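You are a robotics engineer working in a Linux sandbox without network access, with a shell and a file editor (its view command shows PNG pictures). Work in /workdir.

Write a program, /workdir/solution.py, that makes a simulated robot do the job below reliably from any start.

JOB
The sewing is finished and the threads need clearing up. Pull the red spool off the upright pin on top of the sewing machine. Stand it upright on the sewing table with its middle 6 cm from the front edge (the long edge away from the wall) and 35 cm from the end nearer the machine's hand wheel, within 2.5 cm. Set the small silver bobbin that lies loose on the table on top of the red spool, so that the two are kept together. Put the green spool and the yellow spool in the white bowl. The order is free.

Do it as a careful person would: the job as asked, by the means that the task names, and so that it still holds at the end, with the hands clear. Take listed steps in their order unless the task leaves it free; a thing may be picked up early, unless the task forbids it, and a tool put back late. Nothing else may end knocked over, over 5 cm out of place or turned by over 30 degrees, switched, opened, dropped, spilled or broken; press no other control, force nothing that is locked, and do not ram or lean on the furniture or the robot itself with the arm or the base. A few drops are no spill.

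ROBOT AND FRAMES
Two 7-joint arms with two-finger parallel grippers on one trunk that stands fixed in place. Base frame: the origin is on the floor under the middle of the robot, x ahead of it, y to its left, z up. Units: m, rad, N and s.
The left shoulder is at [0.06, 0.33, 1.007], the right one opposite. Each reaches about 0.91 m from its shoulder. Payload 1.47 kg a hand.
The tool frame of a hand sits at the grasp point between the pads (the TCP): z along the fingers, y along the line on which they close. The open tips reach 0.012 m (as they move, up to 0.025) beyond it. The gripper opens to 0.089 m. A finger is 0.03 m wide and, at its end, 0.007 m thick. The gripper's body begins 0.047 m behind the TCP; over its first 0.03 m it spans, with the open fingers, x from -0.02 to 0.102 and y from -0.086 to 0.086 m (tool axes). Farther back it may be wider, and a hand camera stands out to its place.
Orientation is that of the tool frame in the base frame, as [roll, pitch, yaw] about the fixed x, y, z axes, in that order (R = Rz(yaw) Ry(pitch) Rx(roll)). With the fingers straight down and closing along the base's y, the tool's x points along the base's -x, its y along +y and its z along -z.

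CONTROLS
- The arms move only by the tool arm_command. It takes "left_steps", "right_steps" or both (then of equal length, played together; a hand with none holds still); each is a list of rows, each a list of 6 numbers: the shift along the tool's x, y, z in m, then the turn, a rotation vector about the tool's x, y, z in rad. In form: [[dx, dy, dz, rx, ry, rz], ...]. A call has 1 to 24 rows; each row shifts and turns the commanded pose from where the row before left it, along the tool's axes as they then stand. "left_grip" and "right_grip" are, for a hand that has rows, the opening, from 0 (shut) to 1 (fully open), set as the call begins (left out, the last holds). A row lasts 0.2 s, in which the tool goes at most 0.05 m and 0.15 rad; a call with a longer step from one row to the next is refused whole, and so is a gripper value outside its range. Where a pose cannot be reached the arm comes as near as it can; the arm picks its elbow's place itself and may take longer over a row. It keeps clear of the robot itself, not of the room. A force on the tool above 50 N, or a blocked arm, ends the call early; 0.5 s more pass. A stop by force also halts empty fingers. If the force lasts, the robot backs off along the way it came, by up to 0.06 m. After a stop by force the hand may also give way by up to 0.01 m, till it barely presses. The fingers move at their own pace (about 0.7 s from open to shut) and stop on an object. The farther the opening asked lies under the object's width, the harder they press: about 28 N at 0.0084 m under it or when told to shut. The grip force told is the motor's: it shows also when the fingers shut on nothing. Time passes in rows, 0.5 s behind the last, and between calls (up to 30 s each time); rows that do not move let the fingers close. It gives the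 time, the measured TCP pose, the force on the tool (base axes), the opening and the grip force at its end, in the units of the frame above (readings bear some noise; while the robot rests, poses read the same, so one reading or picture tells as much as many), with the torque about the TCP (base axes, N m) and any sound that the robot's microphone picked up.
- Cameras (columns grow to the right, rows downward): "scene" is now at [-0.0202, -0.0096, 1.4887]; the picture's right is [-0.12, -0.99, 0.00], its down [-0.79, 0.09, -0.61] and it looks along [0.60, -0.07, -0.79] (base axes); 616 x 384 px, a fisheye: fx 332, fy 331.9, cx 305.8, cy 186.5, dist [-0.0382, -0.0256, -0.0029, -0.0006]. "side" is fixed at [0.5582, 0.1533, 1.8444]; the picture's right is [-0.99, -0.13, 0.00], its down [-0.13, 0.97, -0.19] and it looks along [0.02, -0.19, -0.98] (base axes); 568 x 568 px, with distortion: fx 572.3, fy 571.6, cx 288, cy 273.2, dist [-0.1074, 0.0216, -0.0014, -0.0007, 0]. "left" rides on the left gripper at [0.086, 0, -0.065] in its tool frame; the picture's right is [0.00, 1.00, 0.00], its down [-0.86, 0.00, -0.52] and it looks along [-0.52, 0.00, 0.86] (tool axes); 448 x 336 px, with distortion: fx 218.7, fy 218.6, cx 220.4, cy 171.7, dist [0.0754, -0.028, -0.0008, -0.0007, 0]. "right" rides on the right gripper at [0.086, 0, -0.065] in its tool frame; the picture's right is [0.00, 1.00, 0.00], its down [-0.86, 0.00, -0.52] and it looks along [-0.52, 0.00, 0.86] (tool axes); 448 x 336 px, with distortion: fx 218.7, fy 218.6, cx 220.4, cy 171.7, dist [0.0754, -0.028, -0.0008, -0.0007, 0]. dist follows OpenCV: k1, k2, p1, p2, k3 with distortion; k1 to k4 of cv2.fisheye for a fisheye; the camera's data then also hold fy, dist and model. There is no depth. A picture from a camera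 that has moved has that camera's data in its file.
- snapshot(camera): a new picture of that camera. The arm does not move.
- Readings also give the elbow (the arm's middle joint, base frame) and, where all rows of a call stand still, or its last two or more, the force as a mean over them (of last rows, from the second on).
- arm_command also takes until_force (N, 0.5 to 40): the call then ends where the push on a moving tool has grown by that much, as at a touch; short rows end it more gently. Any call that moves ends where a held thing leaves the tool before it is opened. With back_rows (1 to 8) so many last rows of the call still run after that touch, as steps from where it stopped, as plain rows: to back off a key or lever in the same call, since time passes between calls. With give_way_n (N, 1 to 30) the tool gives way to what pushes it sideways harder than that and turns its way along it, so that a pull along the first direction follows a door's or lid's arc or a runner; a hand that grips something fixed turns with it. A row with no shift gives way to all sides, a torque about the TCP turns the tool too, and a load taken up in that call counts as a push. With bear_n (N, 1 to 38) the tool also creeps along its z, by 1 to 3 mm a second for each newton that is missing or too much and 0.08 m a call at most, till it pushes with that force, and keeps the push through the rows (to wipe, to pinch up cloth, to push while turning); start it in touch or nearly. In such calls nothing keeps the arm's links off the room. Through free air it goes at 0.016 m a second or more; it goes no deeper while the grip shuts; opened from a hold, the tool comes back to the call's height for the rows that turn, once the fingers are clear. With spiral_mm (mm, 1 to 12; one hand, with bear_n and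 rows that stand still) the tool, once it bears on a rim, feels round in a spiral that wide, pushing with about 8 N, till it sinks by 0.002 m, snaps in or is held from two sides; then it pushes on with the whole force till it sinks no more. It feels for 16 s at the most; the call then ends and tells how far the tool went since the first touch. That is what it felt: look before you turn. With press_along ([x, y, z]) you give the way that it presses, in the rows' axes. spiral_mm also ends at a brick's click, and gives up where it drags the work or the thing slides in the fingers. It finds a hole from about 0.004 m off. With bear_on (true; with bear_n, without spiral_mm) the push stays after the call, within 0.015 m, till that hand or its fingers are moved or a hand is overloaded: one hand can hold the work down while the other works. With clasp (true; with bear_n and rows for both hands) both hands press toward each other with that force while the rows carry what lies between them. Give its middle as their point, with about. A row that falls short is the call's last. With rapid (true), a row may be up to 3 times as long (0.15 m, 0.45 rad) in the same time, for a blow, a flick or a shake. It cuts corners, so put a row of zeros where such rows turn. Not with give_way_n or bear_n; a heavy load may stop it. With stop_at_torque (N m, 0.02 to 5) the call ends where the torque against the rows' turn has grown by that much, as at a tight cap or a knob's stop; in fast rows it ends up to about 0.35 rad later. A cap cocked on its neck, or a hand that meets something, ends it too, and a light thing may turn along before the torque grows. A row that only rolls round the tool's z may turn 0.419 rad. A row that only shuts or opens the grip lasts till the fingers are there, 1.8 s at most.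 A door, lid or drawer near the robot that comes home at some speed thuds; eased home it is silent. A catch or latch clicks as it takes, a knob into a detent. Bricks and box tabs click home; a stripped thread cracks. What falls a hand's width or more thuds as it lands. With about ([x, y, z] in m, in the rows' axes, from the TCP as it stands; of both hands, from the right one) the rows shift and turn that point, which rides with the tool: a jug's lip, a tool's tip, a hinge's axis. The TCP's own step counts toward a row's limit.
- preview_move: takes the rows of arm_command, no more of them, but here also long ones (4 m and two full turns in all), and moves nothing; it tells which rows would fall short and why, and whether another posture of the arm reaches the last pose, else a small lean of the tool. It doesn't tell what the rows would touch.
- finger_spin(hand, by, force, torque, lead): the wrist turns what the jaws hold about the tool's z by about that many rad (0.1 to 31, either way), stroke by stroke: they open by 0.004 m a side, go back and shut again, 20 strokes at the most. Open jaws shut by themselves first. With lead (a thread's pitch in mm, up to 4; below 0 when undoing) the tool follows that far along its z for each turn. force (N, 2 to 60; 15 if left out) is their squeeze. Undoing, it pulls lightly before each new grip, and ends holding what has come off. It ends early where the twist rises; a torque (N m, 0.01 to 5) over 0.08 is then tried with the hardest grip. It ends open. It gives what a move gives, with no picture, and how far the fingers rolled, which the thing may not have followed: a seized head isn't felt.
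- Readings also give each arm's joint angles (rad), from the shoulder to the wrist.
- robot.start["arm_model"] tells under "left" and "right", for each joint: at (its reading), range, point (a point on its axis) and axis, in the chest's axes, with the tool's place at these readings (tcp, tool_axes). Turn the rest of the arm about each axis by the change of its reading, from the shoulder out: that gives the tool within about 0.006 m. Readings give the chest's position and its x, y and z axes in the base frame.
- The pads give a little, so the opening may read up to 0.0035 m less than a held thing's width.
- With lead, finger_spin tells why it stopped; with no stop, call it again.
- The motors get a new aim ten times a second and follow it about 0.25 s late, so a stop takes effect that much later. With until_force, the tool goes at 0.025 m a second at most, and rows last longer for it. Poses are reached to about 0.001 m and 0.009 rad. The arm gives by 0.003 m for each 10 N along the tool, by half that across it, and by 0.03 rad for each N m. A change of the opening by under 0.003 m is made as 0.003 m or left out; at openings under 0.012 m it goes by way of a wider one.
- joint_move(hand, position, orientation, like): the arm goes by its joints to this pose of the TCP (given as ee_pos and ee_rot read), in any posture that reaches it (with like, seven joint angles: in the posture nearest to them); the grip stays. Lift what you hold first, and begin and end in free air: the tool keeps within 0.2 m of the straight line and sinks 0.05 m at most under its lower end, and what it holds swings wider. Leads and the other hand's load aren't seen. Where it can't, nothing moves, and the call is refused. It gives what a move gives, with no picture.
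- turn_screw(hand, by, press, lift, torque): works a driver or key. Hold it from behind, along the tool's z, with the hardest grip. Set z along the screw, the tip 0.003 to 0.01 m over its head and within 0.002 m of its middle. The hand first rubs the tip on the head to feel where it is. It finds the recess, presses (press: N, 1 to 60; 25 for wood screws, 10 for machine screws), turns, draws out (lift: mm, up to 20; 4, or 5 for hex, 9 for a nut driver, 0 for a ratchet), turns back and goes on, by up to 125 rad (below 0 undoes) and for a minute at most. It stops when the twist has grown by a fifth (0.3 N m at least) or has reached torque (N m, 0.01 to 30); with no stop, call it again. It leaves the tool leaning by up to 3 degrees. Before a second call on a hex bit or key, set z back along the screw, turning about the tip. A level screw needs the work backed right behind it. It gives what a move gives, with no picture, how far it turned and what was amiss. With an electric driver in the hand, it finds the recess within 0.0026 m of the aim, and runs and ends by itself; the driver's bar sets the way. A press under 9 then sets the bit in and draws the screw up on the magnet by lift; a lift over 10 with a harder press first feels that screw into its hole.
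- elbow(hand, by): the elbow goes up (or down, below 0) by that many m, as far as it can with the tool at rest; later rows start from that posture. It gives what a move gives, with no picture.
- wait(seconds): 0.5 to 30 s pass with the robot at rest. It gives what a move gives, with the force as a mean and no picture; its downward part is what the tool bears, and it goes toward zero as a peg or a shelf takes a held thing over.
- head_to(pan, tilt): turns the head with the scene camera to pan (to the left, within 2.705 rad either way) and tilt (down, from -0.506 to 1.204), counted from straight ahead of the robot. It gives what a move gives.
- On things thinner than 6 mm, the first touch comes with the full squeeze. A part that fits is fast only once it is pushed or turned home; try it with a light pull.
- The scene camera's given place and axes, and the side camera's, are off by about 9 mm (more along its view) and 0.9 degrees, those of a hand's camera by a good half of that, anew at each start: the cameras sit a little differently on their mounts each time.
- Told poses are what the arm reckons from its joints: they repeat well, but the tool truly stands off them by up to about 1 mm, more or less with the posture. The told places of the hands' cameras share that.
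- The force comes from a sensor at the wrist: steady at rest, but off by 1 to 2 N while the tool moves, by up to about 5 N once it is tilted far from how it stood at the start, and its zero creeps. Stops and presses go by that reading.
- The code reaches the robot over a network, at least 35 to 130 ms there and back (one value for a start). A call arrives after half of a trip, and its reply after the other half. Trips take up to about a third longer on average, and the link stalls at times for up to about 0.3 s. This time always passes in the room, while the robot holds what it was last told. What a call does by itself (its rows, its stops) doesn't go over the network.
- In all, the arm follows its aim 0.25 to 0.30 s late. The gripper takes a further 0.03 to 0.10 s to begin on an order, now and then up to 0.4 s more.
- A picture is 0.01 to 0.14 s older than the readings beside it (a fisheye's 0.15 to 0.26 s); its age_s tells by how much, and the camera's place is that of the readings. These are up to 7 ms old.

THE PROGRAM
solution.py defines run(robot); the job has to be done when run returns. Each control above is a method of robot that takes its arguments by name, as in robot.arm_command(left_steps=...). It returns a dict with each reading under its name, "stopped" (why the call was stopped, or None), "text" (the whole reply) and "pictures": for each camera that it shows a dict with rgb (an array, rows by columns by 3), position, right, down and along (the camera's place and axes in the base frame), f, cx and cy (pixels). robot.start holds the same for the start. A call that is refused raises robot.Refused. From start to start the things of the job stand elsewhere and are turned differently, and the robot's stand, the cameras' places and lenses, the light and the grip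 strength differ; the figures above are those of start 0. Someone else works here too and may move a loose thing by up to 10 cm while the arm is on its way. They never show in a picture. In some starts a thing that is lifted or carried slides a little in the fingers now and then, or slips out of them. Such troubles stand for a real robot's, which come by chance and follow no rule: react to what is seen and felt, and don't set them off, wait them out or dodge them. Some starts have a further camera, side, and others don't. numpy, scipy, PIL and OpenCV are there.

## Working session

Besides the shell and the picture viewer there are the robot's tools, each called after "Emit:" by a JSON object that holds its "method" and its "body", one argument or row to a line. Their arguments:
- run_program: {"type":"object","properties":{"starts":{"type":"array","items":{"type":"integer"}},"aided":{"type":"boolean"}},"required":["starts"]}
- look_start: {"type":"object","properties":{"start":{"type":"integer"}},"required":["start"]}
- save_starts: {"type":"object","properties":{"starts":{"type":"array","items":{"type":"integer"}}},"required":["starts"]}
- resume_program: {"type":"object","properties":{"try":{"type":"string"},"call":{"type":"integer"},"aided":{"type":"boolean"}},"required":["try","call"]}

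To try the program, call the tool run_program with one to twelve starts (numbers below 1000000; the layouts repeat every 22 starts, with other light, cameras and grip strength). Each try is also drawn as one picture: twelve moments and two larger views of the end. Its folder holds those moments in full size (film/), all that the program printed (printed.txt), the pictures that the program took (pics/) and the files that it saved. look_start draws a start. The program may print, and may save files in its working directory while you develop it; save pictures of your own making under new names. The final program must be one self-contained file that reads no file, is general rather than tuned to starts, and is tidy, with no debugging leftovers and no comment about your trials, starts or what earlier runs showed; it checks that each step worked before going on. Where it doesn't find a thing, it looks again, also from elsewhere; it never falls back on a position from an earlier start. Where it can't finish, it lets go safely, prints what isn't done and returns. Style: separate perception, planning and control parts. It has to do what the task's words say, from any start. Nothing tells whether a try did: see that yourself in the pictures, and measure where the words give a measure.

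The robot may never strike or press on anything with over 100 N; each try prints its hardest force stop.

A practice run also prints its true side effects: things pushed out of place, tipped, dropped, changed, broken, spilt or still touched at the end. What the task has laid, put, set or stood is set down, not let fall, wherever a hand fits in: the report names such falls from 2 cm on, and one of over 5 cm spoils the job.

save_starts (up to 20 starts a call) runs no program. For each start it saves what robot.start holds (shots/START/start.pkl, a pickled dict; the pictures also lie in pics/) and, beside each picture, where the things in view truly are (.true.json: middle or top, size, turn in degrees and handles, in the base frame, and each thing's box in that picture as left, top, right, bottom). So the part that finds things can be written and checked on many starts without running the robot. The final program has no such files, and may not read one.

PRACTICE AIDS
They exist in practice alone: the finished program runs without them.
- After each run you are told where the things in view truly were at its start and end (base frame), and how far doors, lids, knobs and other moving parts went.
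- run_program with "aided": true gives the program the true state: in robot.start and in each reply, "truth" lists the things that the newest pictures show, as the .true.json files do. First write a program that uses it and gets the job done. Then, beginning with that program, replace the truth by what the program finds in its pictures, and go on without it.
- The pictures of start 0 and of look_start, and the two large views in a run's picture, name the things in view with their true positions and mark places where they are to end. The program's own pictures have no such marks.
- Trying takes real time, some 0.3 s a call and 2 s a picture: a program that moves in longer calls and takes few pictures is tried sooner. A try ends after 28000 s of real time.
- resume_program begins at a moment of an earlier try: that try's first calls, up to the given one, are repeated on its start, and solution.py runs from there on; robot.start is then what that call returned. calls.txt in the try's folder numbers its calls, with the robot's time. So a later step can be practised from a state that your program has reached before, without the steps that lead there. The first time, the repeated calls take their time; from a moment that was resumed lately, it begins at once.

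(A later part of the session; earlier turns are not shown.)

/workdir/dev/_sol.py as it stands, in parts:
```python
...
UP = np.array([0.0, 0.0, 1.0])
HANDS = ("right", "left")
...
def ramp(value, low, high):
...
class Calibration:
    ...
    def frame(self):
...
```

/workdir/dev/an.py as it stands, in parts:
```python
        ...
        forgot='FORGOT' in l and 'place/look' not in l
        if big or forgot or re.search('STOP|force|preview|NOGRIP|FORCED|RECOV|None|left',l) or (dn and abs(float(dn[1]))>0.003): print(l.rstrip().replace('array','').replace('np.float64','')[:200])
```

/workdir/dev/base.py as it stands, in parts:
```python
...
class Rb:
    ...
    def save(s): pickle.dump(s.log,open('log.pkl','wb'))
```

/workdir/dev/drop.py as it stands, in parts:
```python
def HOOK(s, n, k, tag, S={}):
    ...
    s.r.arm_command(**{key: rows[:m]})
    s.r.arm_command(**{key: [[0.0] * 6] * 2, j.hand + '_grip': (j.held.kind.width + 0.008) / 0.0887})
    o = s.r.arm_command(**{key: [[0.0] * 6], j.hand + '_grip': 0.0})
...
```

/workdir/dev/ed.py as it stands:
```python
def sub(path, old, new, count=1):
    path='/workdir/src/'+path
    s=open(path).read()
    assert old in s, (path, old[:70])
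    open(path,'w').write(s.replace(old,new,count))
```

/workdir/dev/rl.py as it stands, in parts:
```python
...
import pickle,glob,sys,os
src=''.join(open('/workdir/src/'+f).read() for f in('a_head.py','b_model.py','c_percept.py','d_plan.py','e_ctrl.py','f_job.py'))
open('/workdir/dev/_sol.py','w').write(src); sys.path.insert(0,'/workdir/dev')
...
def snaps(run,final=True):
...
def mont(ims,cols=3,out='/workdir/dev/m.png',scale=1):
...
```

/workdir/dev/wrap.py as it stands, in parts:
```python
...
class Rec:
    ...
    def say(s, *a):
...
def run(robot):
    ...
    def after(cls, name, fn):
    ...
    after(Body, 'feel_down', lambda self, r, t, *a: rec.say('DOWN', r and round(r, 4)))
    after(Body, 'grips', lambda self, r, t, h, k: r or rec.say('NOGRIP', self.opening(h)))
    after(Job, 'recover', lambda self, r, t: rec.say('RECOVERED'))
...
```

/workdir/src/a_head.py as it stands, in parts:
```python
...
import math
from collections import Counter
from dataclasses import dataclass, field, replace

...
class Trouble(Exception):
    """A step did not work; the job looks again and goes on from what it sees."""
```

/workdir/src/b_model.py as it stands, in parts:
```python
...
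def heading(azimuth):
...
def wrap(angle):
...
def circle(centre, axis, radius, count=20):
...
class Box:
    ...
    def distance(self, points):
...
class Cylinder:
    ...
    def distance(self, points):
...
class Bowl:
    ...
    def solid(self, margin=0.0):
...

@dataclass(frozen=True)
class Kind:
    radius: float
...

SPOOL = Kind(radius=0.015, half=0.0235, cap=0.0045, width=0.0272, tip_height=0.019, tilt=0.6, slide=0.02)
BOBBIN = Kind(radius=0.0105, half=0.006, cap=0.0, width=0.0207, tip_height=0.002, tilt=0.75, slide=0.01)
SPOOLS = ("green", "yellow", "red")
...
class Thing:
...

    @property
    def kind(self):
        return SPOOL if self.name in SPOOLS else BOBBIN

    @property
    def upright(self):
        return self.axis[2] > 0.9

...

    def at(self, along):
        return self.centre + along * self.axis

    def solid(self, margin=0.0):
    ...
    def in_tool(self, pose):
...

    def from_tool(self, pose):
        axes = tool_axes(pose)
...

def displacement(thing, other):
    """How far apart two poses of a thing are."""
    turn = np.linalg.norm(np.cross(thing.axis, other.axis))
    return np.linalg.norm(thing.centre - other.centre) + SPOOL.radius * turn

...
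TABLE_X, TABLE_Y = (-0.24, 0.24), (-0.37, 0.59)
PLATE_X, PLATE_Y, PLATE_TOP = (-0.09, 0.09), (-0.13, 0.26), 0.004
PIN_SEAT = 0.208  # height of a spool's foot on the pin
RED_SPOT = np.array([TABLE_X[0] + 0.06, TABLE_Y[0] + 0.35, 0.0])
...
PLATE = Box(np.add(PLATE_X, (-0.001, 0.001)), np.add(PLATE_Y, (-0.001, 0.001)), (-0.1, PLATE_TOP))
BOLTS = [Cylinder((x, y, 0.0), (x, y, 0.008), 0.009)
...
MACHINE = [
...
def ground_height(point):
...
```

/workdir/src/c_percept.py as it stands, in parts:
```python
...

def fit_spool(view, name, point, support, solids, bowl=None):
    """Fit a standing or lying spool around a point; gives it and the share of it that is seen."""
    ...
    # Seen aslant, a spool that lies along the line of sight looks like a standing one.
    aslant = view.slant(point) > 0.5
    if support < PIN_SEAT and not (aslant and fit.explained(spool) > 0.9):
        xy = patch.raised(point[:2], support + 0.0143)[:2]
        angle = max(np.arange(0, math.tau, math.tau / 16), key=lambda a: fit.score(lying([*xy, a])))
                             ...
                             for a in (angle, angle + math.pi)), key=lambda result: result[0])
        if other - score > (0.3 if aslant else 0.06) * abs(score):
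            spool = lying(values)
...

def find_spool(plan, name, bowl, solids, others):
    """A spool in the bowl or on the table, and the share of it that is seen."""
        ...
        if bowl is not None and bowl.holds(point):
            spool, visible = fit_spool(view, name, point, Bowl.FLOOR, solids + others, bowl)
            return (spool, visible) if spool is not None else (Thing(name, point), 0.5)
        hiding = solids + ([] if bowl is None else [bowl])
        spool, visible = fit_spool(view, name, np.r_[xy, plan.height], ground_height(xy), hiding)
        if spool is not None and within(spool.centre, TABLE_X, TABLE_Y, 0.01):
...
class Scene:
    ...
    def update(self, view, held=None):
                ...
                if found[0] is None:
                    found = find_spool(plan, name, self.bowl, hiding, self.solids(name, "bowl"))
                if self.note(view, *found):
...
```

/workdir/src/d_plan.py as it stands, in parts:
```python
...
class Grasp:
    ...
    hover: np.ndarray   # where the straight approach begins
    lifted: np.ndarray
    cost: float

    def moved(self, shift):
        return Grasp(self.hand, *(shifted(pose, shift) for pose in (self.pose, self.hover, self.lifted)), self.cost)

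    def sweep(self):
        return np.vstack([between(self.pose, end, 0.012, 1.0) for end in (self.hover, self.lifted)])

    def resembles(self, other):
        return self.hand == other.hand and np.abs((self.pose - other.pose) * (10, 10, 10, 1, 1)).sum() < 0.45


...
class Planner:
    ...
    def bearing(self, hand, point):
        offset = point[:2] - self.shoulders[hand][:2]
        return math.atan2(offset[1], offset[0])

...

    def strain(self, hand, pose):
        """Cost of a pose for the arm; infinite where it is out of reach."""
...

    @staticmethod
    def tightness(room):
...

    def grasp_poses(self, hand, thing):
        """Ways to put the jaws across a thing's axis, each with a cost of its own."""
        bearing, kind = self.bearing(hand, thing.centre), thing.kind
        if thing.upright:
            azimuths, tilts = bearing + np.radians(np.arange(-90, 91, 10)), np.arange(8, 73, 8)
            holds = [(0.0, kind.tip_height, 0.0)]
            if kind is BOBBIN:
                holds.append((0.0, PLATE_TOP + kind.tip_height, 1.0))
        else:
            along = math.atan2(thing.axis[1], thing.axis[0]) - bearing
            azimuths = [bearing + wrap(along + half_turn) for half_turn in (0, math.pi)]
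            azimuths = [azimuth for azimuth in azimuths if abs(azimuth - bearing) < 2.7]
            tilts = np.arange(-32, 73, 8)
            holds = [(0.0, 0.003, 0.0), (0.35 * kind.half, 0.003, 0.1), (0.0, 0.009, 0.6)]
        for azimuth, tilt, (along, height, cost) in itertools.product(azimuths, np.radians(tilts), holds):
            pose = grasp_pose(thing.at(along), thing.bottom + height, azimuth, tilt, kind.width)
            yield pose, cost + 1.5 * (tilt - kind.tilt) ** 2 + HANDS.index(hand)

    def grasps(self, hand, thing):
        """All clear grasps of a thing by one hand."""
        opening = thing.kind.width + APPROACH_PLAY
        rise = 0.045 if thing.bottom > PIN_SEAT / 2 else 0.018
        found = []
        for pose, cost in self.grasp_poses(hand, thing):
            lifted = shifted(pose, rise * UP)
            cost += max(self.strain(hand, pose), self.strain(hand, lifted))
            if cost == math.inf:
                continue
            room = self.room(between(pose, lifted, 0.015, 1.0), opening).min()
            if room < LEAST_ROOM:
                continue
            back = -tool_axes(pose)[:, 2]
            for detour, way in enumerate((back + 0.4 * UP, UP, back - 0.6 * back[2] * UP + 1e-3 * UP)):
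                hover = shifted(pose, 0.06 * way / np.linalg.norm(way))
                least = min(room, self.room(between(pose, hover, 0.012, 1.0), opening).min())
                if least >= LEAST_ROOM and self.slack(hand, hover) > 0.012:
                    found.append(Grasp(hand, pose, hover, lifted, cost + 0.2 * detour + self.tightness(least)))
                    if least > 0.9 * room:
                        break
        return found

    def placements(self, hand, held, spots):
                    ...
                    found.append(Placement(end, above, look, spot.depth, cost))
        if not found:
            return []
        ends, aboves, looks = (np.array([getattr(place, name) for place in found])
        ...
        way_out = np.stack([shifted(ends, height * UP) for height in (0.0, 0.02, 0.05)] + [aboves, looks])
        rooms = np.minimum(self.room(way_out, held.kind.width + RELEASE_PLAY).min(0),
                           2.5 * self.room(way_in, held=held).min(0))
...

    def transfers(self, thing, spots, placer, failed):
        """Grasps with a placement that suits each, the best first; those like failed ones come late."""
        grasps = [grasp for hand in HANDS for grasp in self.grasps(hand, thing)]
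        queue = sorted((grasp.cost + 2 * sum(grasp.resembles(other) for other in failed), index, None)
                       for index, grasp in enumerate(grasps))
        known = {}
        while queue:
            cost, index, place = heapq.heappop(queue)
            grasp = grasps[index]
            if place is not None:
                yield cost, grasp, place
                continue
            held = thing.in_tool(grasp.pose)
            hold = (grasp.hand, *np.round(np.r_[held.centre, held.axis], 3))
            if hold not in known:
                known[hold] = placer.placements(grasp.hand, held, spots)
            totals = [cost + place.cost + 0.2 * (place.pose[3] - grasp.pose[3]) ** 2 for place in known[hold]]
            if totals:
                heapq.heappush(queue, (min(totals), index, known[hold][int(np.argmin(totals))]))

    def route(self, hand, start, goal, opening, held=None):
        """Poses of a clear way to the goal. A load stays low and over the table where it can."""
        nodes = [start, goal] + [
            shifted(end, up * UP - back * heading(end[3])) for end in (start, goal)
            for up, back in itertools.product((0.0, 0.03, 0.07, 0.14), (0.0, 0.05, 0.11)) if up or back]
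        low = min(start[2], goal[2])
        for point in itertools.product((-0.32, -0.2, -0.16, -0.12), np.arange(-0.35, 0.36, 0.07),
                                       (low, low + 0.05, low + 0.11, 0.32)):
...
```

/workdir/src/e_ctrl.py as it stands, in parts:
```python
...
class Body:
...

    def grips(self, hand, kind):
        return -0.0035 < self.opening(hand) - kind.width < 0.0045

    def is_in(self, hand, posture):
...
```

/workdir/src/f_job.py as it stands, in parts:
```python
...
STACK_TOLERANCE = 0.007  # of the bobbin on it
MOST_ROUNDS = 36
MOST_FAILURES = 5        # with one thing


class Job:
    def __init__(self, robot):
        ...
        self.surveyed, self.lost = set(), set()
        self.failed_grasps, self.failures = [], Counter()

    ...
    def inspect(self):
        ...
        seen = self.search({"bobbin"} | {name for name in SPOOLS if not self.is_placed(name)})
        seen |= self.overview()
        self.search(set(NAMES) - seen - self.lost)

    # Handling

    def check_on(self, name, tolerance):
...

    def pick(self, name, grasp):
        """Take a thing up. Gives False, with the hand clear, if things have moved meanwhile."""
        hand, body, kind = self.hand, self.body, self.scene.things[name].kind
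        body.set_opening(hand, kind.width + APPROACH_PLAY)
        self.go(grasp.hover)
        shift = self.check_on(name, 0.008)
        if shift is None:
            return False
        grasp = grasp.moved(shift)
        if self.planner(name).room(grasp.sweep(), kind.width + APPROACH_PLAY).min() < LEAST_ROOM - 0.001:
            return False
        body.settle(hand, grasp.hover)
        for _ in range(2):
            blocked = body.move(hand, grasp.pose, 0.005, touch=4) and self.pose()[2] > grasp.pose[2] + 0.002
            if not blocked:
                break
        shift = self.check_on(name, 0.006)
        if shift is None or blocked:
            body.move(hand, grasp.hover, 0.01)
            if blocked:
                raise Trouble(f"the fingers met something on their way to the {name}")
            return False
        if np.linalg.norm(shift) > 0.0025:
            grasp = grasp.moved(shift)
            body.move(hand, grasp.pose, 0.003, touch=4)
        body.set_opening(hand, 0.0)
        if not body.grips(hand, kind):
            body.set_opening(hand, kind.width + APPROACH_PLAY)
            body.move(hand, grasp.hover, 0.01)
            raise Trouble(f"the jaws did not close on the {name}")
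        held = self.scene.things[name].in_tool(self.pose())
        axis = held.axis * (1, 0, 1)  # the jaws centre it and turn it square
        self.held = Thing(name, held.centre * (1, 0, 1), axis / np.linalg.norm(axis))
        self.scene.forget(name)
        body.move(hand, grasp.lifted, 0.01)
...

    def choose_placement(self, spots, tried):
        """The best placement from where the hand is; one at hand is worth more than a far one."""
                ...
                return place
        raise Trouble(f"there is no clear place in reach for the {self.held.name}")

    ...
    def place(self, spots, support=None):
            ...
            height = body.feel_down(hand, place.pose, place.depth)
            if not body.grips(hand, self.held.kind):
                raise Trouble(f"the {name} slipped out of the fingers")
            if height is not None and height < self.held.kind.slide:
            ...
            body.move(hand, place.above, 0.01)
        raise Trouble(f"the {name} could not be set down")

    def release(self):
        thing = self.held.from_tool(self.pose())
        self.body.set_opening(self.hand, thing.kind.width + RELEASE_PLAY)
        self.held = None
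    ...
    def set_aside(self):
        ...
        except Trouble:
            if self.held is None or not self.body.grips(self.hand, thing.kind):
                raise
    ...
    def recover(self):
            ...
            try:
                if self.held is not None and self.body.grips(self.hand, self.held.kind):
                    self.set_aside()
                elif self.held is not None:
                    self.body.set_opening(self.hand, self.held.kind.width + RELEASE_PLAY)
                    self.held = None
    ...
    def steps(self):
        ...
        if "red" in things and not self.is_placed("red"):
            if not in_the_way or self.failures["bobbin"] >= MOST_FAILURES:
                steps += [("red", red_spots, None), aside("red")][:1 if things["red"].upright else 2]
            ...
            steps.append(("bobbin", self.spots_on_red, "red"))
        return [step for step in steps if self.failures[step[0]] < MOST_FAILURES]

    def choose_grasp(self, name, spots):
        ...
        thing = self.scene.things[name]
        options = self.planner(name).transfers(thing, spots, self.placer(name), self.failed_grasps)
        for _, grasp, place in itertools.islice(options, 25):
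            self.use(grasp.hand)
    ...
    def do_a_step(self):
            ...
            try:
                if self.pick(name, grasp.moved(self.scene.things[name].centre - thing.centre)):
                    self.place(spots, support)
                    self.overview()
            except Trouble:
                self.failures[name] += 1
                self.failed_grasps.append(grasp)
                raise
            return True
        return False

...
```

```bash
cd /workdir && show(){ sed 's/array//g;s/np.float64//g' runs/$1/trace.txt | awk '/FORCED/{f=1} f' | grep -v -E "survey|  route" | head -n $2 | cut -c1-165; echo; }; show 011_start1012 40; show 011_start1013 36
```

```text
 216.0 FORCED DROP red [-0.154 -0.016  0.074]
 219.8    STOP place/go/follow the held thing left the tool
 219.8 NOGRIP 0.0
 223.9 right recover/look gre(-3,-3) yel(1,1) red[-0.144 -0.008  0.024](1,1) bob(1,2) cpu 0.2
 228.0 scene recover/overview bow(-2,0) gre(-3,-3) yel(1,1) red(1,1) cpu 0.2
 228.0 RECOVERED
 228.0 GRASP red ('right', ([-0.147, -0.011,  0.048]), ([34., 32.]), (0.0)) cpu 0.8
 235.1 right pick/check_on/look gre(-3,-3) red(0,1) bob(1,2) cpu 0.3
 241.5 right pick/check_on/look red(1,1) cpu 0.2
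 244.3 PLACE [-0.183 -0.022  0.048] [35. 32.] 0.0 held [-0.01  -0.     0.022] cpu 0.1
 246.3 right place/look red:FORGOT bob(1,2) cpu 0.2
 246.3 PLACE [-0.183 -0.022  0.048] [35. 32.] 0.0 held [-0.01  -0.     0.022] cpu 0.1
 251.4 DOWN 0.0258
 251.4 NOGRIP 0.0221
 251.4 NOGRIP 0.0221
 255.4 right recover/look gre(-3,-3) yel(1,1) red[-0.19  -0.027  0.024](1,1) bob(1,3) cpu 0.3
 259.4 scene recover/overview bow(-2,0) gre(-3,-3) yel(1,1) red(1,1) cpu 0.2
 259.4 RECOVERED
 259.4 GRASP bobbin ('right', ([-0.072, -0.163,  0.026]), ([50., 64.]), (1.52)) cpu 0.6
 265.2 right pick/check_on/look bob(1,1) cpu 0.1
 269.8 right pick/check_on/look bob(1,1) cpu 0.1
 272.2 PLACE [-0.2   -0.034  0.073] [35. 64.] 0.0 held [-0.013 -0.     0.019] cpu 0.0
 272.2 FORCED DROP bobbin [-0.115 -0.131  0.062]
 276.4    STOP place/go/follow the held thing left the tool
 276.4 NOGRIP 0.0
 280.5 right recover/look red(1,1) bob[-0.113 -0.123  0.006](1,0) cpu 0.6
 284.6 scene recover/overview bow(-2,0) gre(-3,-3) yel(1,1) red(1,1) cpu 0.2
 284.6 RECOVERED
 284.6 GRASP bobbin ('right', ([-0.121, -0.127,  0.028]), ([25., 56.]), (0.08)) cpu 0.8
 290.6 right pick/check_on/look red(0,0) bob(1,1) cpu 0.1
 294.3 right pick/check_on/look bob(0,0) cpu 0.1
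 296.7 PLACE [-0.197 -0.031  0.076] [35. 56.] 0.0 held [-0.014 -0.     0.02 ] cpu 0.0
 300.3 right place/look bow(-2,0) gre(-3,-3) yel(1,1) bobbin:FORGOT cpu 0.2
 300.3 PLACE [-0.197 -0.031  0.076] [35. 56.] 0.0 held [-0.014  0.     0.02 ] cpu 0.0
 302.5 right place/check_on/look bow(-2,0) gre(-3,-3) yel(1,1) cpu 0.2
 306.5 DOWN 0.0001
 309.4 right place/release/check_on/look bow(-2,0) gre(-3,-3) yel(1,1) bob[-0.189 -0.026  0.053](1,1) cpu 0.2
 313.5 scene overview bow(-2,0) gre(-3,-3) yel(1,1) red(0,0) cpu 0.2
 318.4 right inspect/search/look bow(-2,0) gre(-3,-3) yel(1,1) red(3,2) bob(3,3) cpu 0.2
 322.6 scene inspect/overview bow(-2,0) gre(-3,-3) yel(1,1) red(3,2) cpu 0.2

 157.8 FORCED DROP red [-0.109 -0.004  0.113]
 163.2    STOP place/go/follow the held thing left the tool
 163.2 NOGRIP 0.0
 167.3 right recover/look red[-0.134  0.025  0.014][-0.829  0.559  0.   ](1,-1) cpu 0.3
 174.2 scene recover/overview bow(-1,1) yel(-5,-3) red[-0.138  0.027  0.014][ 0.86 -0.51  0.  ](5,-3) cpu 0.2
 174.2 RECOVERED
 203.0 GRASP red ('left', ([-0.138,  0.027,  0.03 ]), ([-31.,  16.]), (1.96)) cpu 2.1
 208.8 left pick/check_on/look red(-1,-1) cpu 0.2
 213.6 left pick/check_on/look red(1,-2) cpu 0.1
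 216.2 PLACE [-0.172  0.068  0.033] [-25.   9.] 6.58 held [-0.006  0.     0.015] cpu 0.2
 218.6 left recover/set_aside/place/look yel(-4,-3) red:FORGOT cpu 0.1
 218.6 PLACE [-0.172  0.068  0.033] [-25.   9.] 6.58 held [-0.006  0.     0.015] cpu 0.2
 225.8 DOWN -0.0004
 229.3 left recover/set_aside/place/release/check_on/look red[-0.174  0.07   0.014][-0.904  0.428  0.   ](1,-1) cpu 0.2
 233.8 scene recover/overview bow(-1,0) yel(-4,-3) red(1,-1) cpu 0.2
 233.8 RECOVERED
 233.8 GRASP red ('left', ([-0.185,  0.075,  0.024]), ([-25.,  72.]), (2.26)) cpu 1.5
 240.1 left pick/check_on/look red(-1,0) cpu 0.2
 244.6 left pick/check_on/look red(-1,0) cpu 0.2
 247.1 PLACE [-0.175 -0.025  0.041] [-48.  -3.] 2.27 held [-0.006 -0.     0.015] cpu 0.1
 251.3 left place/look red:FORGOT cpu 0.1
 251.3 PLACE [-0.175 -0.025  0.041] [-48.  -3.] 2.27 held [-0.006 -0.     0.015] cpu 0.1
 258.6 DOWN -0.0017
 261.7 left place/release/check_on/look red[-0.174 -0.025  0.024](0,-1) bob(-1,0) cpu 0.2
 265.7 scene overview bow(-1,0) yel(-4,-3) red(0,-1) cpu 0.2
 271.7 GRASP bobbin ('right', ([-0.195, -0.161,  0.031]), ([19., 40.]), (0.0)) cpu 1.0
 276.5 right pick/check_on/look red(-1,-1) bob(-1,0) cpu 0.1
 280.9 right pick/check_on/look bob(-1,0) cpu 0.1
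 283.6 PLACE [-0.177 -0.027  0.078] [31. 40.] 0.0 held [-0.012  0.     0.022] cpu 0.0
 286.1 right place/look red(-1,0) bobbin:FORGOT cpu 0.2
 286.1 PLACE [-0.177 -0.028  0.078] [30. 40.] 0.0 held [-0.012  0.     0.022] cpu 0.0
 288.2 right place/check_on/look  cpu 0.2
 292.0 DOWN 0.0001
 294.9 right place/release/check_on/look bob[-0.173 -0.026  0.053](-1,0) cpu 0.2
 298.7 scene overview bow(-1,0) yel(-4,-3) red(-1,0) cpu 0.2
 303.2 right inspect/search/look bow(-1,0) red[-0.177 -0.026  0.024](3,1) bob(1,1) cpu 0.2
```

```bash
cd /workdir/dev && python3 - <<'EOF'
from ed import sub
m='b_model.py'
sub(m,'''    def at(self, along):''','''    @property
    def width(self):
        """Between the jaws, for a thing in the tool frame."""
        return 2 * self.kind.half if abs(self.axis[1]) > 0.9 else self.kind.width

    def at(self, along):''')
sub(m,'''    def from_tool(self, pose):''','''    def gripped(self, pose):
        """The thing in the tool frame, once the jaws have centred it and turned it square."""
        held = self.in_tool(pose)
        axis = held.axis * ((0, 1, 0) if abs(held.axis[1]) > 0.9 else (1, 0, 1))
        return Thing(self.name, held.centre * (1, 0, 1), axis / np.linalg.norm(axis))

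    def from_tool(self, pose):''')
sub(m,'''    turn = np.linalg.norm(np.cross(thing.axis, other.axis))
''','''    turn = np.linalg.norm(thing.axis - other.axis if thing.name == "red" else np.cross(thing.axis, other.axis))
''')
sub(m,'slide=0.02)','slide=0.028)')
d='d_plan.py'
s=open('/workdir/src/d_plan.py').read()
a,b=s.index('    def grasp_poses('),s.index('        if not found:\n            return []')
s=s[:a]+'''    def grasp_poses(self, hand, thing):
        """Ways to put the jaws around a thing, as pose, opening and cost."""
        bearing, kind = self.bearing(hand, thing.centre), thing.kind
        if thing.upright:
            ways = [(turn, kind.width, 0.0) for turn in np.radians(np.arange(-90, 91, 10))]
            tilts = np.arange(8, 73, 8)
            holds = [(0.0, kind.tip_height, 0.0)]
            holds.append((0.0, PLATE_TOP + kind.tip_height, 1.0) if kind is BOBBIN else (0.0, 0.007, 1.5))
        else:
            along = math.atan2(thing.axis[1], thing.axis[0]) - bearing
            ways = [(along + turn + skew, kind.width, abs(skew))
                    for turn in (0, math.pi) for skew in (0.0, -0.3, 0.3, -0.6, 0.6)]
            if kind is SPOOL:  # by its two ends
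                ways += [(along + side * math.pi / 2, 2 * kind.half, 0.25) for side in (-1, 1)]
            tilts = np.arange(-32, 73, 8)
            holds = [(0.0, 0.003, 0.0), (0.5 * kind.half, 0.003, 0.4), (0.0, 0.009, 0.6)]
        for (turn, width, skew), tilt, (back, height, cost) in itertools.product(ways, np.radians(tilts), holds):
            if abs(wrap(turn)) < 2.4 and (back == 0 or width == kind.width):
                azimuth = bearing + wrap(turn)
                point = thing.at(-back * np.sign(thing.axis @ heading(azimuth)))
                cost += 1.5 * (tilt - kind.tilt) ** 2 + 3 * skew + HANDS.index(hand)
                yield (grasp_pose(point, thing.bottom + height, azimuth, tilt, width),
                       width + APPROACH_PLAY + 0.035 * skew, cost)

    def complete(self, hand, thing, pose, opening, cost):
        """The grasp at a pose with the best ways in and out, or None if there are none."""
        held, back = thing.gripped(pose), -tool_axes(pose)[:, 2]
        ways_in = [back + 0.4 * UP, UP, back - 0.6 * back[2] * UP + 1e-3 * UP]
        hovers = np.array([shifted(pose, 0.06 * way / np.linalg.norm(way)) for way in ways_in])
        rooms_in = self.room(np.linspace(pose, hovers, 6), opening).min(0)
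        if thing.bottom > PIN_SEAT / 2:
            lifts = np.array([shifted(pose, 0.045 * UP)])
            rooms_out = self.room(np.linspace(pose, lifts, 4), opening).min(0)
        else:
            ways_out = [0.018 * UP] + [0.012 * UP + 0.025 * heading(pose[3] + turn) for turn in (3.1, 2.3, -2.3)]
            lifts = np.array([shifted(pose, way) for way in ways_out])
            rooms_out = np.minimum(self.room(np.linspace(pose, lifts, 3), held.width).min(0),
                                   LEAST_ROOM + 2.5 * self.room(lifts, held=held))
        costs_in, costs_out = (
            [self.tightness(room) + 0.2 * min(index, 2) if self.slack(hand, end) > 0.012 else math.inf
             for index, (room, end) in enumerate(zip(rooms, ends))]
            for rooms, ends in ((rooms_in, hovers), (rooms_out, lifts)))
        cost += max(min(costs_in), min(costs_out))
        if cost == math.inf:
            return None
        return Grasp(hand, pose, hovers[np.argmin(costs_in)], lifts[np.argmin(costs_out)], opening, cost)

    def placements(self, hand, held, spots):
        """All clear ways to set down a held thing."""
        found = []
        erect = math.atan2(held.axis[0], -held.axis[2])
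        if held.kind is BOBBIN:  # it may lie on either face
            erect = BOBBIN.tilt + wrap(2 * (erect - BOBBIN.tilt)) / 2
        tilts = [erect, erect - 0.25, erect + 0.25]
        tilts += [tilt for tilt in (0.15, 0.45, 0.75, 1.05) if abs(tilt - erect) > 0.4]
        for tilt in (tilt for tilt in tilts if -0.6 < tilt < 1.62):
            lean = math.pi / 2 if abs(held.axis[1]) > 0.9 else abs(tilt - erect)
            for spot in (spot for spot in spots if lean <= spot.lean):
                for azimuth in self.bearing(hand, spot.foot) + np.radians(np.arange(-75, 76, 15)):
                    end = np.array([0.0, 0.0, 0.0, azimuth, tilt])
                    thing = held.from_tool(end)
                    foot = spot.foot + spot.aside[0] * heading(azimuth + spot.aside[1])
                    end[:3] = foot - (*thing.centre[:2], thing.bottom)
                    above = shifted(end, spot.rise * UP)
                    look = shifted(above, 0.008 * UP - 0.04 * heading(azimuth))
                    cost = spot.cost + 2 * math.sqrt(lean) + self.strain(hand, np.array([end, above])).max()
                    if cost < math.inf:
                        found.append(Placement(end, above, look, spot.depth, cost))
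'''+s[b:]
s=s.replace('held.kind.width + RELEASE_PLAY','held.width + RELEASE_PLAY')
a,b=s.index('    def strain('),s.index('    @staticmethod')
s=s[:a]+'''    def strain(self, hand, poses):
        """Cost of each pose for the arm; infinite where it is out of reach."""
        slack = self.slack(hand, poses)
        cost = (poses[..., 3] - self.bearing(hand, poses)) ** 2 + 20 * np.maximum(0.06 - slack, 0)
        cost += 1.2 * ramp(-self.slack(hand, poses, wrist=-1), -0.01, 0.02)
        return np.where(slack > 0.012, cost, math.inf)

'''+s[b:]
s=s.replace('''        offset = point[:2] - self.shoulders[hand][:2]
        return math.atan2(offset[1], offset[0])''','''        offset = point[..., :2] - self.shoulders[hand][:2]
        return np.arctan2(offset[..., 1], offset[..., 0])''')
a,b=s.index('    def transfers('),s.index('    def route(')
s=s[:a]+'''    def transfers(self, thing, spots, placer, failed):
        """Grasps with a placement that suits each, the best first; those like failed ones come late."""
        queue, order, known = [], itertools.count(), {}
        for hand in HANDS:
            for pose, opening, cost in self.grasp_poses(hand, thing):
                cost += self.strain(hand, pose) + 2 * sum(grasp.resembles(hand, pose) for grasp in failed)
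                if cost < math.inf and self.room(pose, opening) >= LEAST_ROOM:
                    heapq.heappush(queue, (cost, next(order), (hand, thing, pose, opening, cost), None))
        # Each candidate is worked out further, and queued anew, only when it is the best so far.
        while queue:
            _, _, grasp, place = heapq.heappop(queue)
            if place is not None:
                yield grasp, place
            elif not isinstance(grasp, Grasp):
                grasp = self.complete(*grasp)
                if grasp is not None:
                    heapq.heappush(queue, (grasp.cost, next(order), grasp, None))
            else:
                held = thing.gripped(grasp.pose)
                hold = (grasp.hand, *np.round(held.centre / 0.006), *np.round(held.axis, 2))
                if hold not in known:
                    known[hold] = placer.placements(grasp.hand, held, spots)
                costs = [place.cost + 0.2 * (place.pose[3] - grasp.pose[3]) ** 2 for place in known[hold]]
                if costs:
                    heapq.heappush(queue, (grasp.cost + min(costs), next(order), grasp, known[hold][np.argmin(costs)]))

'''+s[b:]
a,b=s.index('    lifted: np.ndarray\n'),s.index('@dataclass\nclass Placement')
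s=s[:a]+'''    lifted: np.ndarray
    opening: float
    cost: float

    def moved(self, shift):
        return replace(self, **{name: shifted(getattr(self, name), shift) for name in ("pose", "hover", "lifted")})

    def resembles(self, hand, pose):
        return hand == self.hand and np.abs((pose - self.pose) * (10, 10, 10, 1, 1)).sum() < 0.45


'''+s[b:]
open('/workdir/src/d_plan.py','w').write(s)
EOF
cat > cover.py <<'EOF'
from rl import *
import time
mode=sys.argv[1]; N=int(sys.argv[2]); rng=np.random.default_rng(int(sys.argv[3]) if len(sys.argv)>3 else 0)
res=[]
def first(thing,spots,sh,others,placer_others=None):
    P=Planner(sh,others); Q=Planner(sh,others if placer_others is None else placer_others)
    for g,p in itertools.islice(P.transfers(thing,spots,Q,[]),3):
        held=thing.gripped(g.pose)
        if P.route(g.hand,g.lifted,p.look,held.width,held) is not None: return g,p
while len(res)<N:
    tx,ty=rng.choice([0.765,0.815]),rng.choice([0.01,0.06,0.11])
    sh={h:np.array([0.06-tx,s*0.33-ty,0.247]) for h,s in(('right',-1),('left',1))}
    bowl=Bowl((rng.uniform(-0.18,-0.14),rng.uniform(0.08,0.28)))
    if mode=='red':
        xy=np.array([rng.uniform(-0.22,0.1),rng.uniform(-0.15,0.15)]); th=Thing('red',np.r_[xy,ground_height(xy)+0.0143],heading(rng.uniform(0,6.28)))
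    else:
        xy=np.array([rng.uniform(-0.225,0.12),rng.uniform(-0.355,0.12)]); k=BOBBIN if mode=='bobbin' else SPOOL
        th=Thing(mode,np.r_[xy,ground_height(xy)+k.half])
        if within(xy,PLATE_X,PLATE_Y,k.radius): continue
    pts=held_points(th)[:,:3]
    if min(s.distance(pts).min() for s in MACHINE+BOLTS+[bowl])<0.001 or PLATE.distance(pts).min()<-0.001 or np.linalg.norm(xy-bowl.centre[:2])<0.05: continue
    t=time.time(); others=[bowl]; out='fail'
    if mode=='red':
        for k in range(3):
            if first(th,red_spots(),sh,others): out='ok%d'%k; break
            r=first(th,spare_spots(th,others),sh,others)
            if not r: out='fail%d'%k; break
            th=th.gripped(r[0].pose).from_tool(r[1].pose)
            if not th.upright: th=Thing('red',np.r_[th.centre[:2],0.0143],heading(math.atan2(th.axis[1],th.axis[0])))
            else: th=Thing('red',np.r_[th.centre[:2],0.0235])
    elif mode=='bobbin':
        red=Thing('red',RED_SPOT+0.0235*UP)
        if np.linalg.norm(xy-RED_SPOT[:2])<0.045: out='ok1' if first(th,spare_spots(th,others),sh,others) else 'fail'
        elif first(th,spool_top(red),sh,others+[red.solid()],others): out='ok0'
        elif first(th,spare_spots(th,others),sh,others): out='ok1'
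    else:
        if first(th,bowl_spots(bowl),sh,others): out='ok0'
        elif first(th,spare_spots(th,others),sh,others): out='ok1'
    res.append((out,xy,time.time()-t))
print(mode,Counter(r[0] for r in res),'time',np.mean([r[2] for r in res]).round(1),max(r[2] for r in res))
im=np.full((600,640,3),255,np.uint8); px=lambda p:(int((0.25-p[1])*1000),int((0.25-p[0])*1000))
for xs,ys in((TABLE_X,TABLE_Y),(PLATE_X,PLATE_Y)): cv2.rectangle(im,px((xs[0],ys[0])),px((xs[1],ys[1])),(0,0,0))
cv2.circle(im,px((0,-0.06)),33,(0,0,0)); cv2.rectangle(im,px((-0.076,-0.137)),px((0.076,-0.115)),(90,90,90))
for o,xy,_ in res: cv2.circle(im,px(xy),5,(220,0,0) if 'fail' in o else (0,160,0) if o=='ok0' else (0,0,230),-1)
Image.fromarray(im[100:520]).save(f'/workdir/dev/cov_{mode}.png')
EOF
export OMP_NUM_THREADS=1 OPENBLAS_NUM_THREADS=1; (timeout 550 python3 cover.py red 110 &  (sleep 2; timeout 250 python3 cover.py bobbin 200; timeout 290 python3 cover.py green 70); wait)
```

```text
bobbin Counter({'ok0': 161, 'fail': 21, 'ok1': 18}) time 0.7 7.355418682098389
red Counter({'ok0': 50, 'fail0': 45, 'ok1': 15}) time 1.5 9.317776679992676
```

```bash
cd /workdir/dev && python3 -c "
from rl import *
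mont([np.array(Image.open(f'cov_{m}.png')) for m in('red','bobbin')],2)"
```

```text
(no output)
```

View /workdir/dev/m.png

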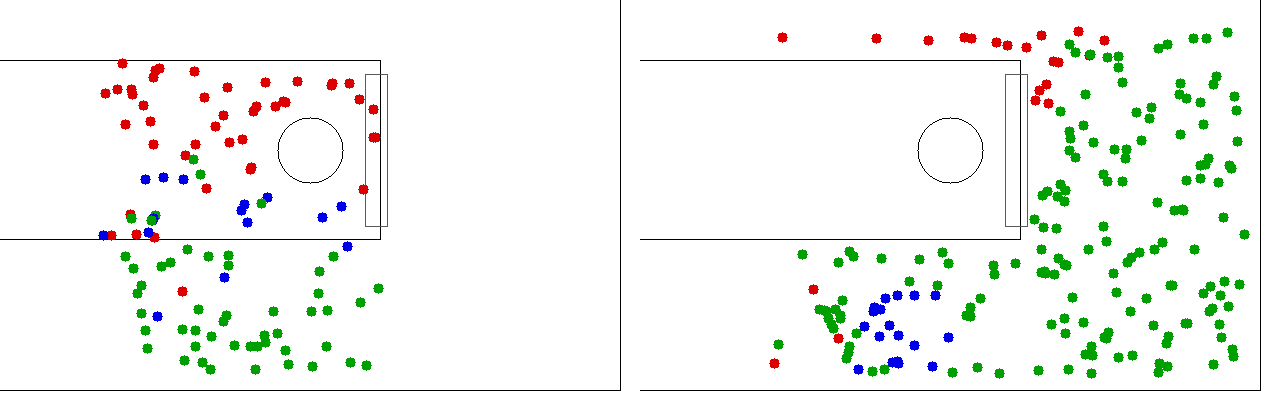

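```bash
cd /workdir/dev && python3 - <<'EOF'
from ed import sub
p='c_percept.py'
sub(p,'def fit_spool(view, name, point, support, solids, bowl=None):','def fit_spool(view, name, point, support, solids, bowl=None, known=None):')
sub(p,'''    aslant = view.slant(point) > 0.5
    if support < PIN_SEAT and not (aslant and fit.explained(spool) > 0.9):
''','''    doubt = 0.3 if view.slant(point) > 0.5 else 0.06
    if known is not None and not known.upright and np.linalg.norm((known.centre - spool.centre)[:2]) < 0.02:
        doubt = -doubt
    elif support == PIN_SEAT or (view.camera not in HANDS and fit.explained(spool) > 0.9):
        doubt = math.inf
    if doubt < math.inf:
''')
sub(p,'(0.3 if aslant else 0.06) * abs(score)','doubt * abs(score)')
sub(p,'def find_spool(plan, name, bowl, solids, others):','def find_spool(plan, name, known, bowl, solids, others):')
sub(p,'solids + others, bowl)','solids + others, bowl, known)')
sub(p,'ground_height(xy), hiding)','ground_height(xy), hiding, None, known)')
sub(p,'found = find_spool(plan, name, self.bowl, hiding, self.solids(name, "bowl"))','found = find_spool(plan, name, self.things.get(name), self.bowl, hiding, self.solids(name, "bowl"))')
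e='e_ctrl.py'
sub(e,'''    def grips(self, hand, kind):
        return -0.0035 < self.opening(hand) - kind.width < 0.0045
''','''    def grips(self, hand, width):
        """Shut the jaws; tells whether they stopped at the width that was expected."""
        self.set_opening(hand, 0.0)
        return -0.0035 < self.opening(hand) - width < 0.006

    def has_load(self, hand):
        return self.opening(hand) > 0.008
''')
s=open('/workdir/src/f_job.py').read()
a,b=s.index('    def pick('),s.index('    def choose_placement(')
s=s[:a]+'''    def pick(self, name, grasp):
        """Take a thing up. Gives False, with the hand clear, if things have moved meanwhile."""
        hand, body = self.hand, self.body
        body.set_opening(hand, grasp.opening)
        self.go(grasp.hover)
        shift = self.check_on(name, 0.008)
        if shift is None:
            return False
        grasp = grasp.moved(shift)
        if self.planner(name).room(np.linspace(grasp.hover, grasp.pose, 6), grasp.opening).min() < LEAST_ROOM - 0.001:
            return False
        body.settle(hand, grasp.hover)
        blocked = all(body.move(hand, grasp.pose, 0.005, touch=TOUCH + 1) for _ in range(2))
        if blocked and np.linalg.norm((self.pose() - grasp.pose)[:3]) > 0.003:
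            body.move(hand, grasp.hover, 0.01)
            raise Trouble(f"the fingers met something on their way to the {label(name)}")
        shift = self.check_on(name, 0.007)
        if shift is None:
            body.move(hand, grasp.hover, 0.01)
            return False
        if np.linalg.norm(shift) > 0.0025:
            grasp = grasp.moved(shift)
            body.move(hand, grasp.pose, 0.003, touch=TOUCH + 1)
        held = self.scene.things[name].gripped(self.pose())
        if not body.grips(hand, held.width):
            body.set_opening(hand, grasp.opening)
            body.move(hand, grasp.hover, 0.01)
            raise Trouble(f"the jaws did not close on the {label(name)}")
        self.held = held
        self.scene.forget(name)
        body.move(hand, grasp.lifted, 0.01)
        return True

'''+s[b:]
s=s.replace('''            if not body.grips(hand, self.held.kind):
                raise Trouble(f"the {name} slipped out of the fingers")''','''            if not body.has_load(hand):
                raise Trouble(f"the {label(name)} slipped out of the fingers")''')
s=s.replace('self.body.set_opening(self.hand, thing.kind.width + RELEASE_PLAY)','self.body.set_opening(self.hand, self.held.width + RELEASE_PLAY)')
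s=s.replace('not self.body.grips(self.hand, thing.kind)','not self.body.has_load(self.hand)').replace('self.body.grips(self.hand, self.held.kind)','self.body.has_load(self.hand)').replace('self.held.kind.width + RELEASE_PLAY','self.held.width + RELEASE_PLAY')
s=s.replace('for the {self.held.name}','for the {label(self.held.name)}').replace('f"the {name} could not','f"the {label(name)} could not')
s=s.replace('for _, grasp, place in itertools','for grasp, place in itertools')
s=s.replace('''class Job:''','''def label(name):
    return f"{name} spool" if name in SPOOLS else name


class Job:''')
s=s.replace('''                    self.overview()
            except Trouble:''','''                    self.overview()
                    self.failures[name] += 0.5  # a thing that never ends up in its place is given up too
                else:
                    self.failures[name] += 0.5
            except Trouble:''') if False else s
s=s.replace('''            try:
                if self.pick(name, grasp.moved(self.scene.things[name].centre - thing.centre)):
                    self.place(spots, support)
                    self.overview()
            except Trouble:
                self.failures[name] += 1
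                self.failed_grasps.append(grasp)
                raise
            return True''','''            self.attempts[name].append(grasp)
            if self.pick(name, grasp.moved(self.scene.things[name].centre - thing.centre)):
                self.place(spots, support)
                self.overview()
            return True''')
s=s.replace('self.failed_grasps, self.failures = [], Counter()','self.attempts = {name: [] for name in GOALS}  # the grasps tried on each thing')
s=s.replace('MOST_FAILURES = 5        # with one thing','MOST_ATTEMPTS = 10       # on one thing').replace('MOST_ROUNDS = 36','MOST_ROUNDS = 45')
s=s.replace('self.failures["bobbin"] >= MOST_FAILURES','len(self.attempts["bobbin"]) >= MOST_ATTEMPTS').replace('self.failures[step[0]] < MOST_FAILURES','len(self.attempts[step[0]]) < MOST_ATTEMPTS').replace('self.failed_grasps)','self.attempts[name][:-1])')
open('/workdir/src/f_job.py','w').write(s)
sub('a_head.py','from collections import Counter\n','')
sub('d_plan.py','those like failed ones come late','those like earlier ones come late')
sub('d_plan.py','placer, failed):','placer, earlier):')
sub('d_plan.py','for grasp in failed)','for grasp in earlier)')
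w=open('wrap.py').read()
w=w.replace("after(Body, 'grips', lambda self, r, t, h, k: r or rec.say('NOGRIP', self.opening(h)))","after(Body, 'grips', lambda self, r, t, h, k: r or rec.say('NOGRIP', self.opening(h)))")
open('wrap.py','w').write(w)
w=open('drop.py').read().replace('j.held.kind.width','j.held.width'); open('drop.py','w').write(w)
c=open('cover.py').read().replace('import time','import time\nfrom collections import Counter'); open('cover.py','w').write(c)
EOF
cat > chk.py <<'EOF'
"""replay perception on logged aided runs and list the bad sightings"""
from rl import *
import time
stats={}
for d in sorted(sum((glob.glob('/workdir/runs/'+a+'*/log.pkl') for a in sys.argv[1:]),[])):
    run=d.split('/')[-2]
    for s in snaps(run):
        if 'find_table' in s['tag'] or not s['truth']: continue
        sc=s['scene']; sc.errors={n:1 for n in sc.things}; seen=sc.update(s['view'],s['held'])
        for n in seen:
            th=sc.things[n]; kind={'bowl':'batter bowl','bobbin':'bobbin'}.get(n,'thread spool')
            c=[t for t in s['truth'] if t[0]==kind]
            if not c: print(run,s['t'],n,'NOT IN TRUTH',th.centre); continue
            t=min(c,key=lambda t:np.linalg.norm((t[1]-th.centre)[:2])); e=np.linalg.norm((t[1]-th.centre)[:2]); up=t[2] is None or t[2]<30 or t[2]>150
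            inb=n in SPOOLS and sc.bowl is not None and sc.bowl.holds(th.centre)
            stats.setdefault((s['view'].camera,kind,inb),[]).append(e)
            if not inb and (e>0.006 or (n!='bowl' and up!=th.upright)): print(run,s['t'],s['view'].camera,s['tag'][-24:],n,th.centre,th.axis,'true',t[1],t[2],'slant %.2f'%s['view'].slant(th.centre))
for k,v in sorted(stats.items()): print(k,len(v),np.percentile(v,[50,90,100])*1e3)
EOF
export OMP_NUM_THREADS=1; python3 chk.py 011 > /tmp/a.txt & python3 chk.py 008 007 > /tmp/b.txt; wait; awk '{k=$1" "$4" "$5" "$3} c[k]++<2' /tmp/a.txt | cut -c1-190; cut -c1-190 /tmp/b.txt; python3 -c "
from rl import *
print([t for t in list(snaps('011_start1013'))[-1]['truth']])"
```

```text
011_start1010 144.2 scene recover/overview red [-0.131  0.032  0.014] [ 0.516 -0.856  0.   ] true [-0.126  0.026  0.014] 93 slant 0.75
011_start1010 150.7 left choose_grasp/use/survey red [-0.129  0.032  0.014] [ 0.289 -0.957  0.   ] true [-0.126  0.026  0.014] 93 slant 0.35
011_start1010 206.7 right pick/check_on/look bowl [-0.172  0.193  0.   ] [0. 0. 1.] true [-0.174  0.2    0.034] 0 slant 0.70
011_start1010 222.9 right pick/check_on/look bowl [-0.172  0.193  0.   ] [0. 0. 1.] true [-0.174  0.2    0.034] 0 slant 0.70
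011_start1011 23.1 right use/survey bobbin [-0.128  0.085  0.006] [0. 0. 1.] true [-0.028 -0.263  0.006] 0 slant 0.75
011_start1013 174.2 scene recover/overview red [-0.139  0.027  0.014] [ 0.884 -0.467  0.   ] true [-0.133  0.024  0.012] 93 slant 0.73
011_start1013 233.8 scene recover/overview red [-0.18   0.072  0.014] [ 0.924 -0.383  0.   ] true [-0.173  0.069  0.012] 93 slant 0.70
011_start1014 157.2 scene recover/overview red [-0.139  0.044  0.024] [0. 0. 1.] true [-0.135  0.044  0.015] 93 slant 0.74
011_start1014 169.6 scene inspect/overview red [-0.137  0.05   0.014] [-0.107  0.994  0.   ] true [-0.135  0.044  0.015] 93 slant 0.73
('left', 'batter bowl', False) 5 [0.959 2.264 2.367]
('left', 'bobbin', False) 4 [1.162 1.834 1.934]
('left', 'thread spool', np.False_) 14 [1.986 5.093 6.45 ]
('left', 'thread spool', np.True_) 9 [1.763 6.755 7.508]
('right', 'batter bowl', False) 63 [2.929 7.605 8.503]
('right', 'bobbin', False) 64 [  1.706   2.687 362.933]
('right', 'thread spool', np.False_) 154 [1.058 2.22  3.416]
('right', 'thread spool', np.True_) 91 [ 1.269  8.296 18.976]
('scene', 'batter bowl', False) 32 [3.03  5.205 5.599]
('scene', 'thread spool', np.False_) 40 [2.424 6.017 7.518]
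('scene', 'thread spool', np.True_) 42 [3.012 7.842 9.728]
007_start1000 23.9 right use/survey yellow [ 0.018 -0.323  0.014] [ 0.599 -0.8    0.   ] true [ 0.022 -0.329  0.023] 0 slant 0.72
007_start1000 45.7 right pick/check_on/look green [-0.036 -0.228  0.024] [0. 0. 1.] true [-0.034 -0.234  0.023] 0 slant 0.33
007_start1000 145.3 right pick/check_on/look bowl [0.13  0.377 0.   ] [0. 0. 1.] true [-0.156  0.114  0.034] 0 slant 0.83
007_start1000 155.3 right place/look yellow [-0.161  0.126  0.024] [0. 0. 1.] true [-0.143  0.125  0.042] 0 slant 0.84
007_start1000 155.3 right place/look green [-0.129  0.153  0.024] [0. 0. 1.] true [-0.143  0.125  0.042] 0 slant 0.93
007_start1001 177.2 scene overview red [-0.185 -0.021  0.024] [0. 0. 1.] true [-0.179 -0.02   0.023] 0 slant 0.70
008_start1003 199.3 scene overview red [-0.187 -0.019  0.024] [0. 0. 1.] true [-0.18  -0.02   0.024] 0 slant 0.74
008_start1003 207.6 scene inspect/overview red [-0.187 -0.019  0.024] [0. 0. 1.] true [-0.18  -0.02   0.024] 0 slant 0.74
008_start1004 15.0 right use/survey bowl [-0.143  0.074  0.   ] [0. 0. 1.] true [-0.144  0.082  0.034] 0 slant 0.70
008_start1007 123.9 scene overview red [0.006 0.    0.231] [0. 0. 1.] true [-0.     0.     0.232] 0 slant 1.03
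008_start1007 165.8 scene overview red [0.006 0.001 0.231] [0. 0. 1.] true [-0.     0.     0.232] 0 slant 1.03
008_start1008 215.2 right ce/release/check_on/look bowl [-0.152  0.157  0.   ] [0. 0. 1.] true [-0.151  0.163  0.034] 0 slant 0.64
('left', 'batter bowl', False) 10 [1.931 3.774 4.27 ]
('left', 'bobbin', False) 9 [2.042 3.991 5.588]
('left', 'thread spool', np.False_) 11 [2.167 5.009 5.322]
('left', 'thread spool', np.True_) 25 [2.055 4.019 4.611]
('right', 'batter bowl', False) 109 [  1.658   3.391 388.692]
('right', 'bobbin', False) 100 [1.163 1.898 2.9  ]
('right', 'thread spool', np.False_) 185 [ 0.976  1.992 30.925]
('right', 'thread spool', np.True_) 128 [1.372 2.721 7.656]
('scene', 'batter bowl', False) 55 [3.143 4.893 5.22 ]
('scene', 'thread spool', np.False_) 72 [2.232 5.597 6.889]
('scene', 'thread spool', np.True_) 67 [ 2.551  8.228 10.642]
[('thread spool', array([-0.174, -0.025,  0.021]), 0), ('bobbin', array([-0.174, -0.026,  0.051]), 0), ('thread spool', array([-0.174,  0.238,  0.04 ]), 1), ('batter bowl', array([-0.182,  0.23 ,  0.032]), 0), ('thread spool', array([-0.193,  0.214,  0.043]), 14)]
```

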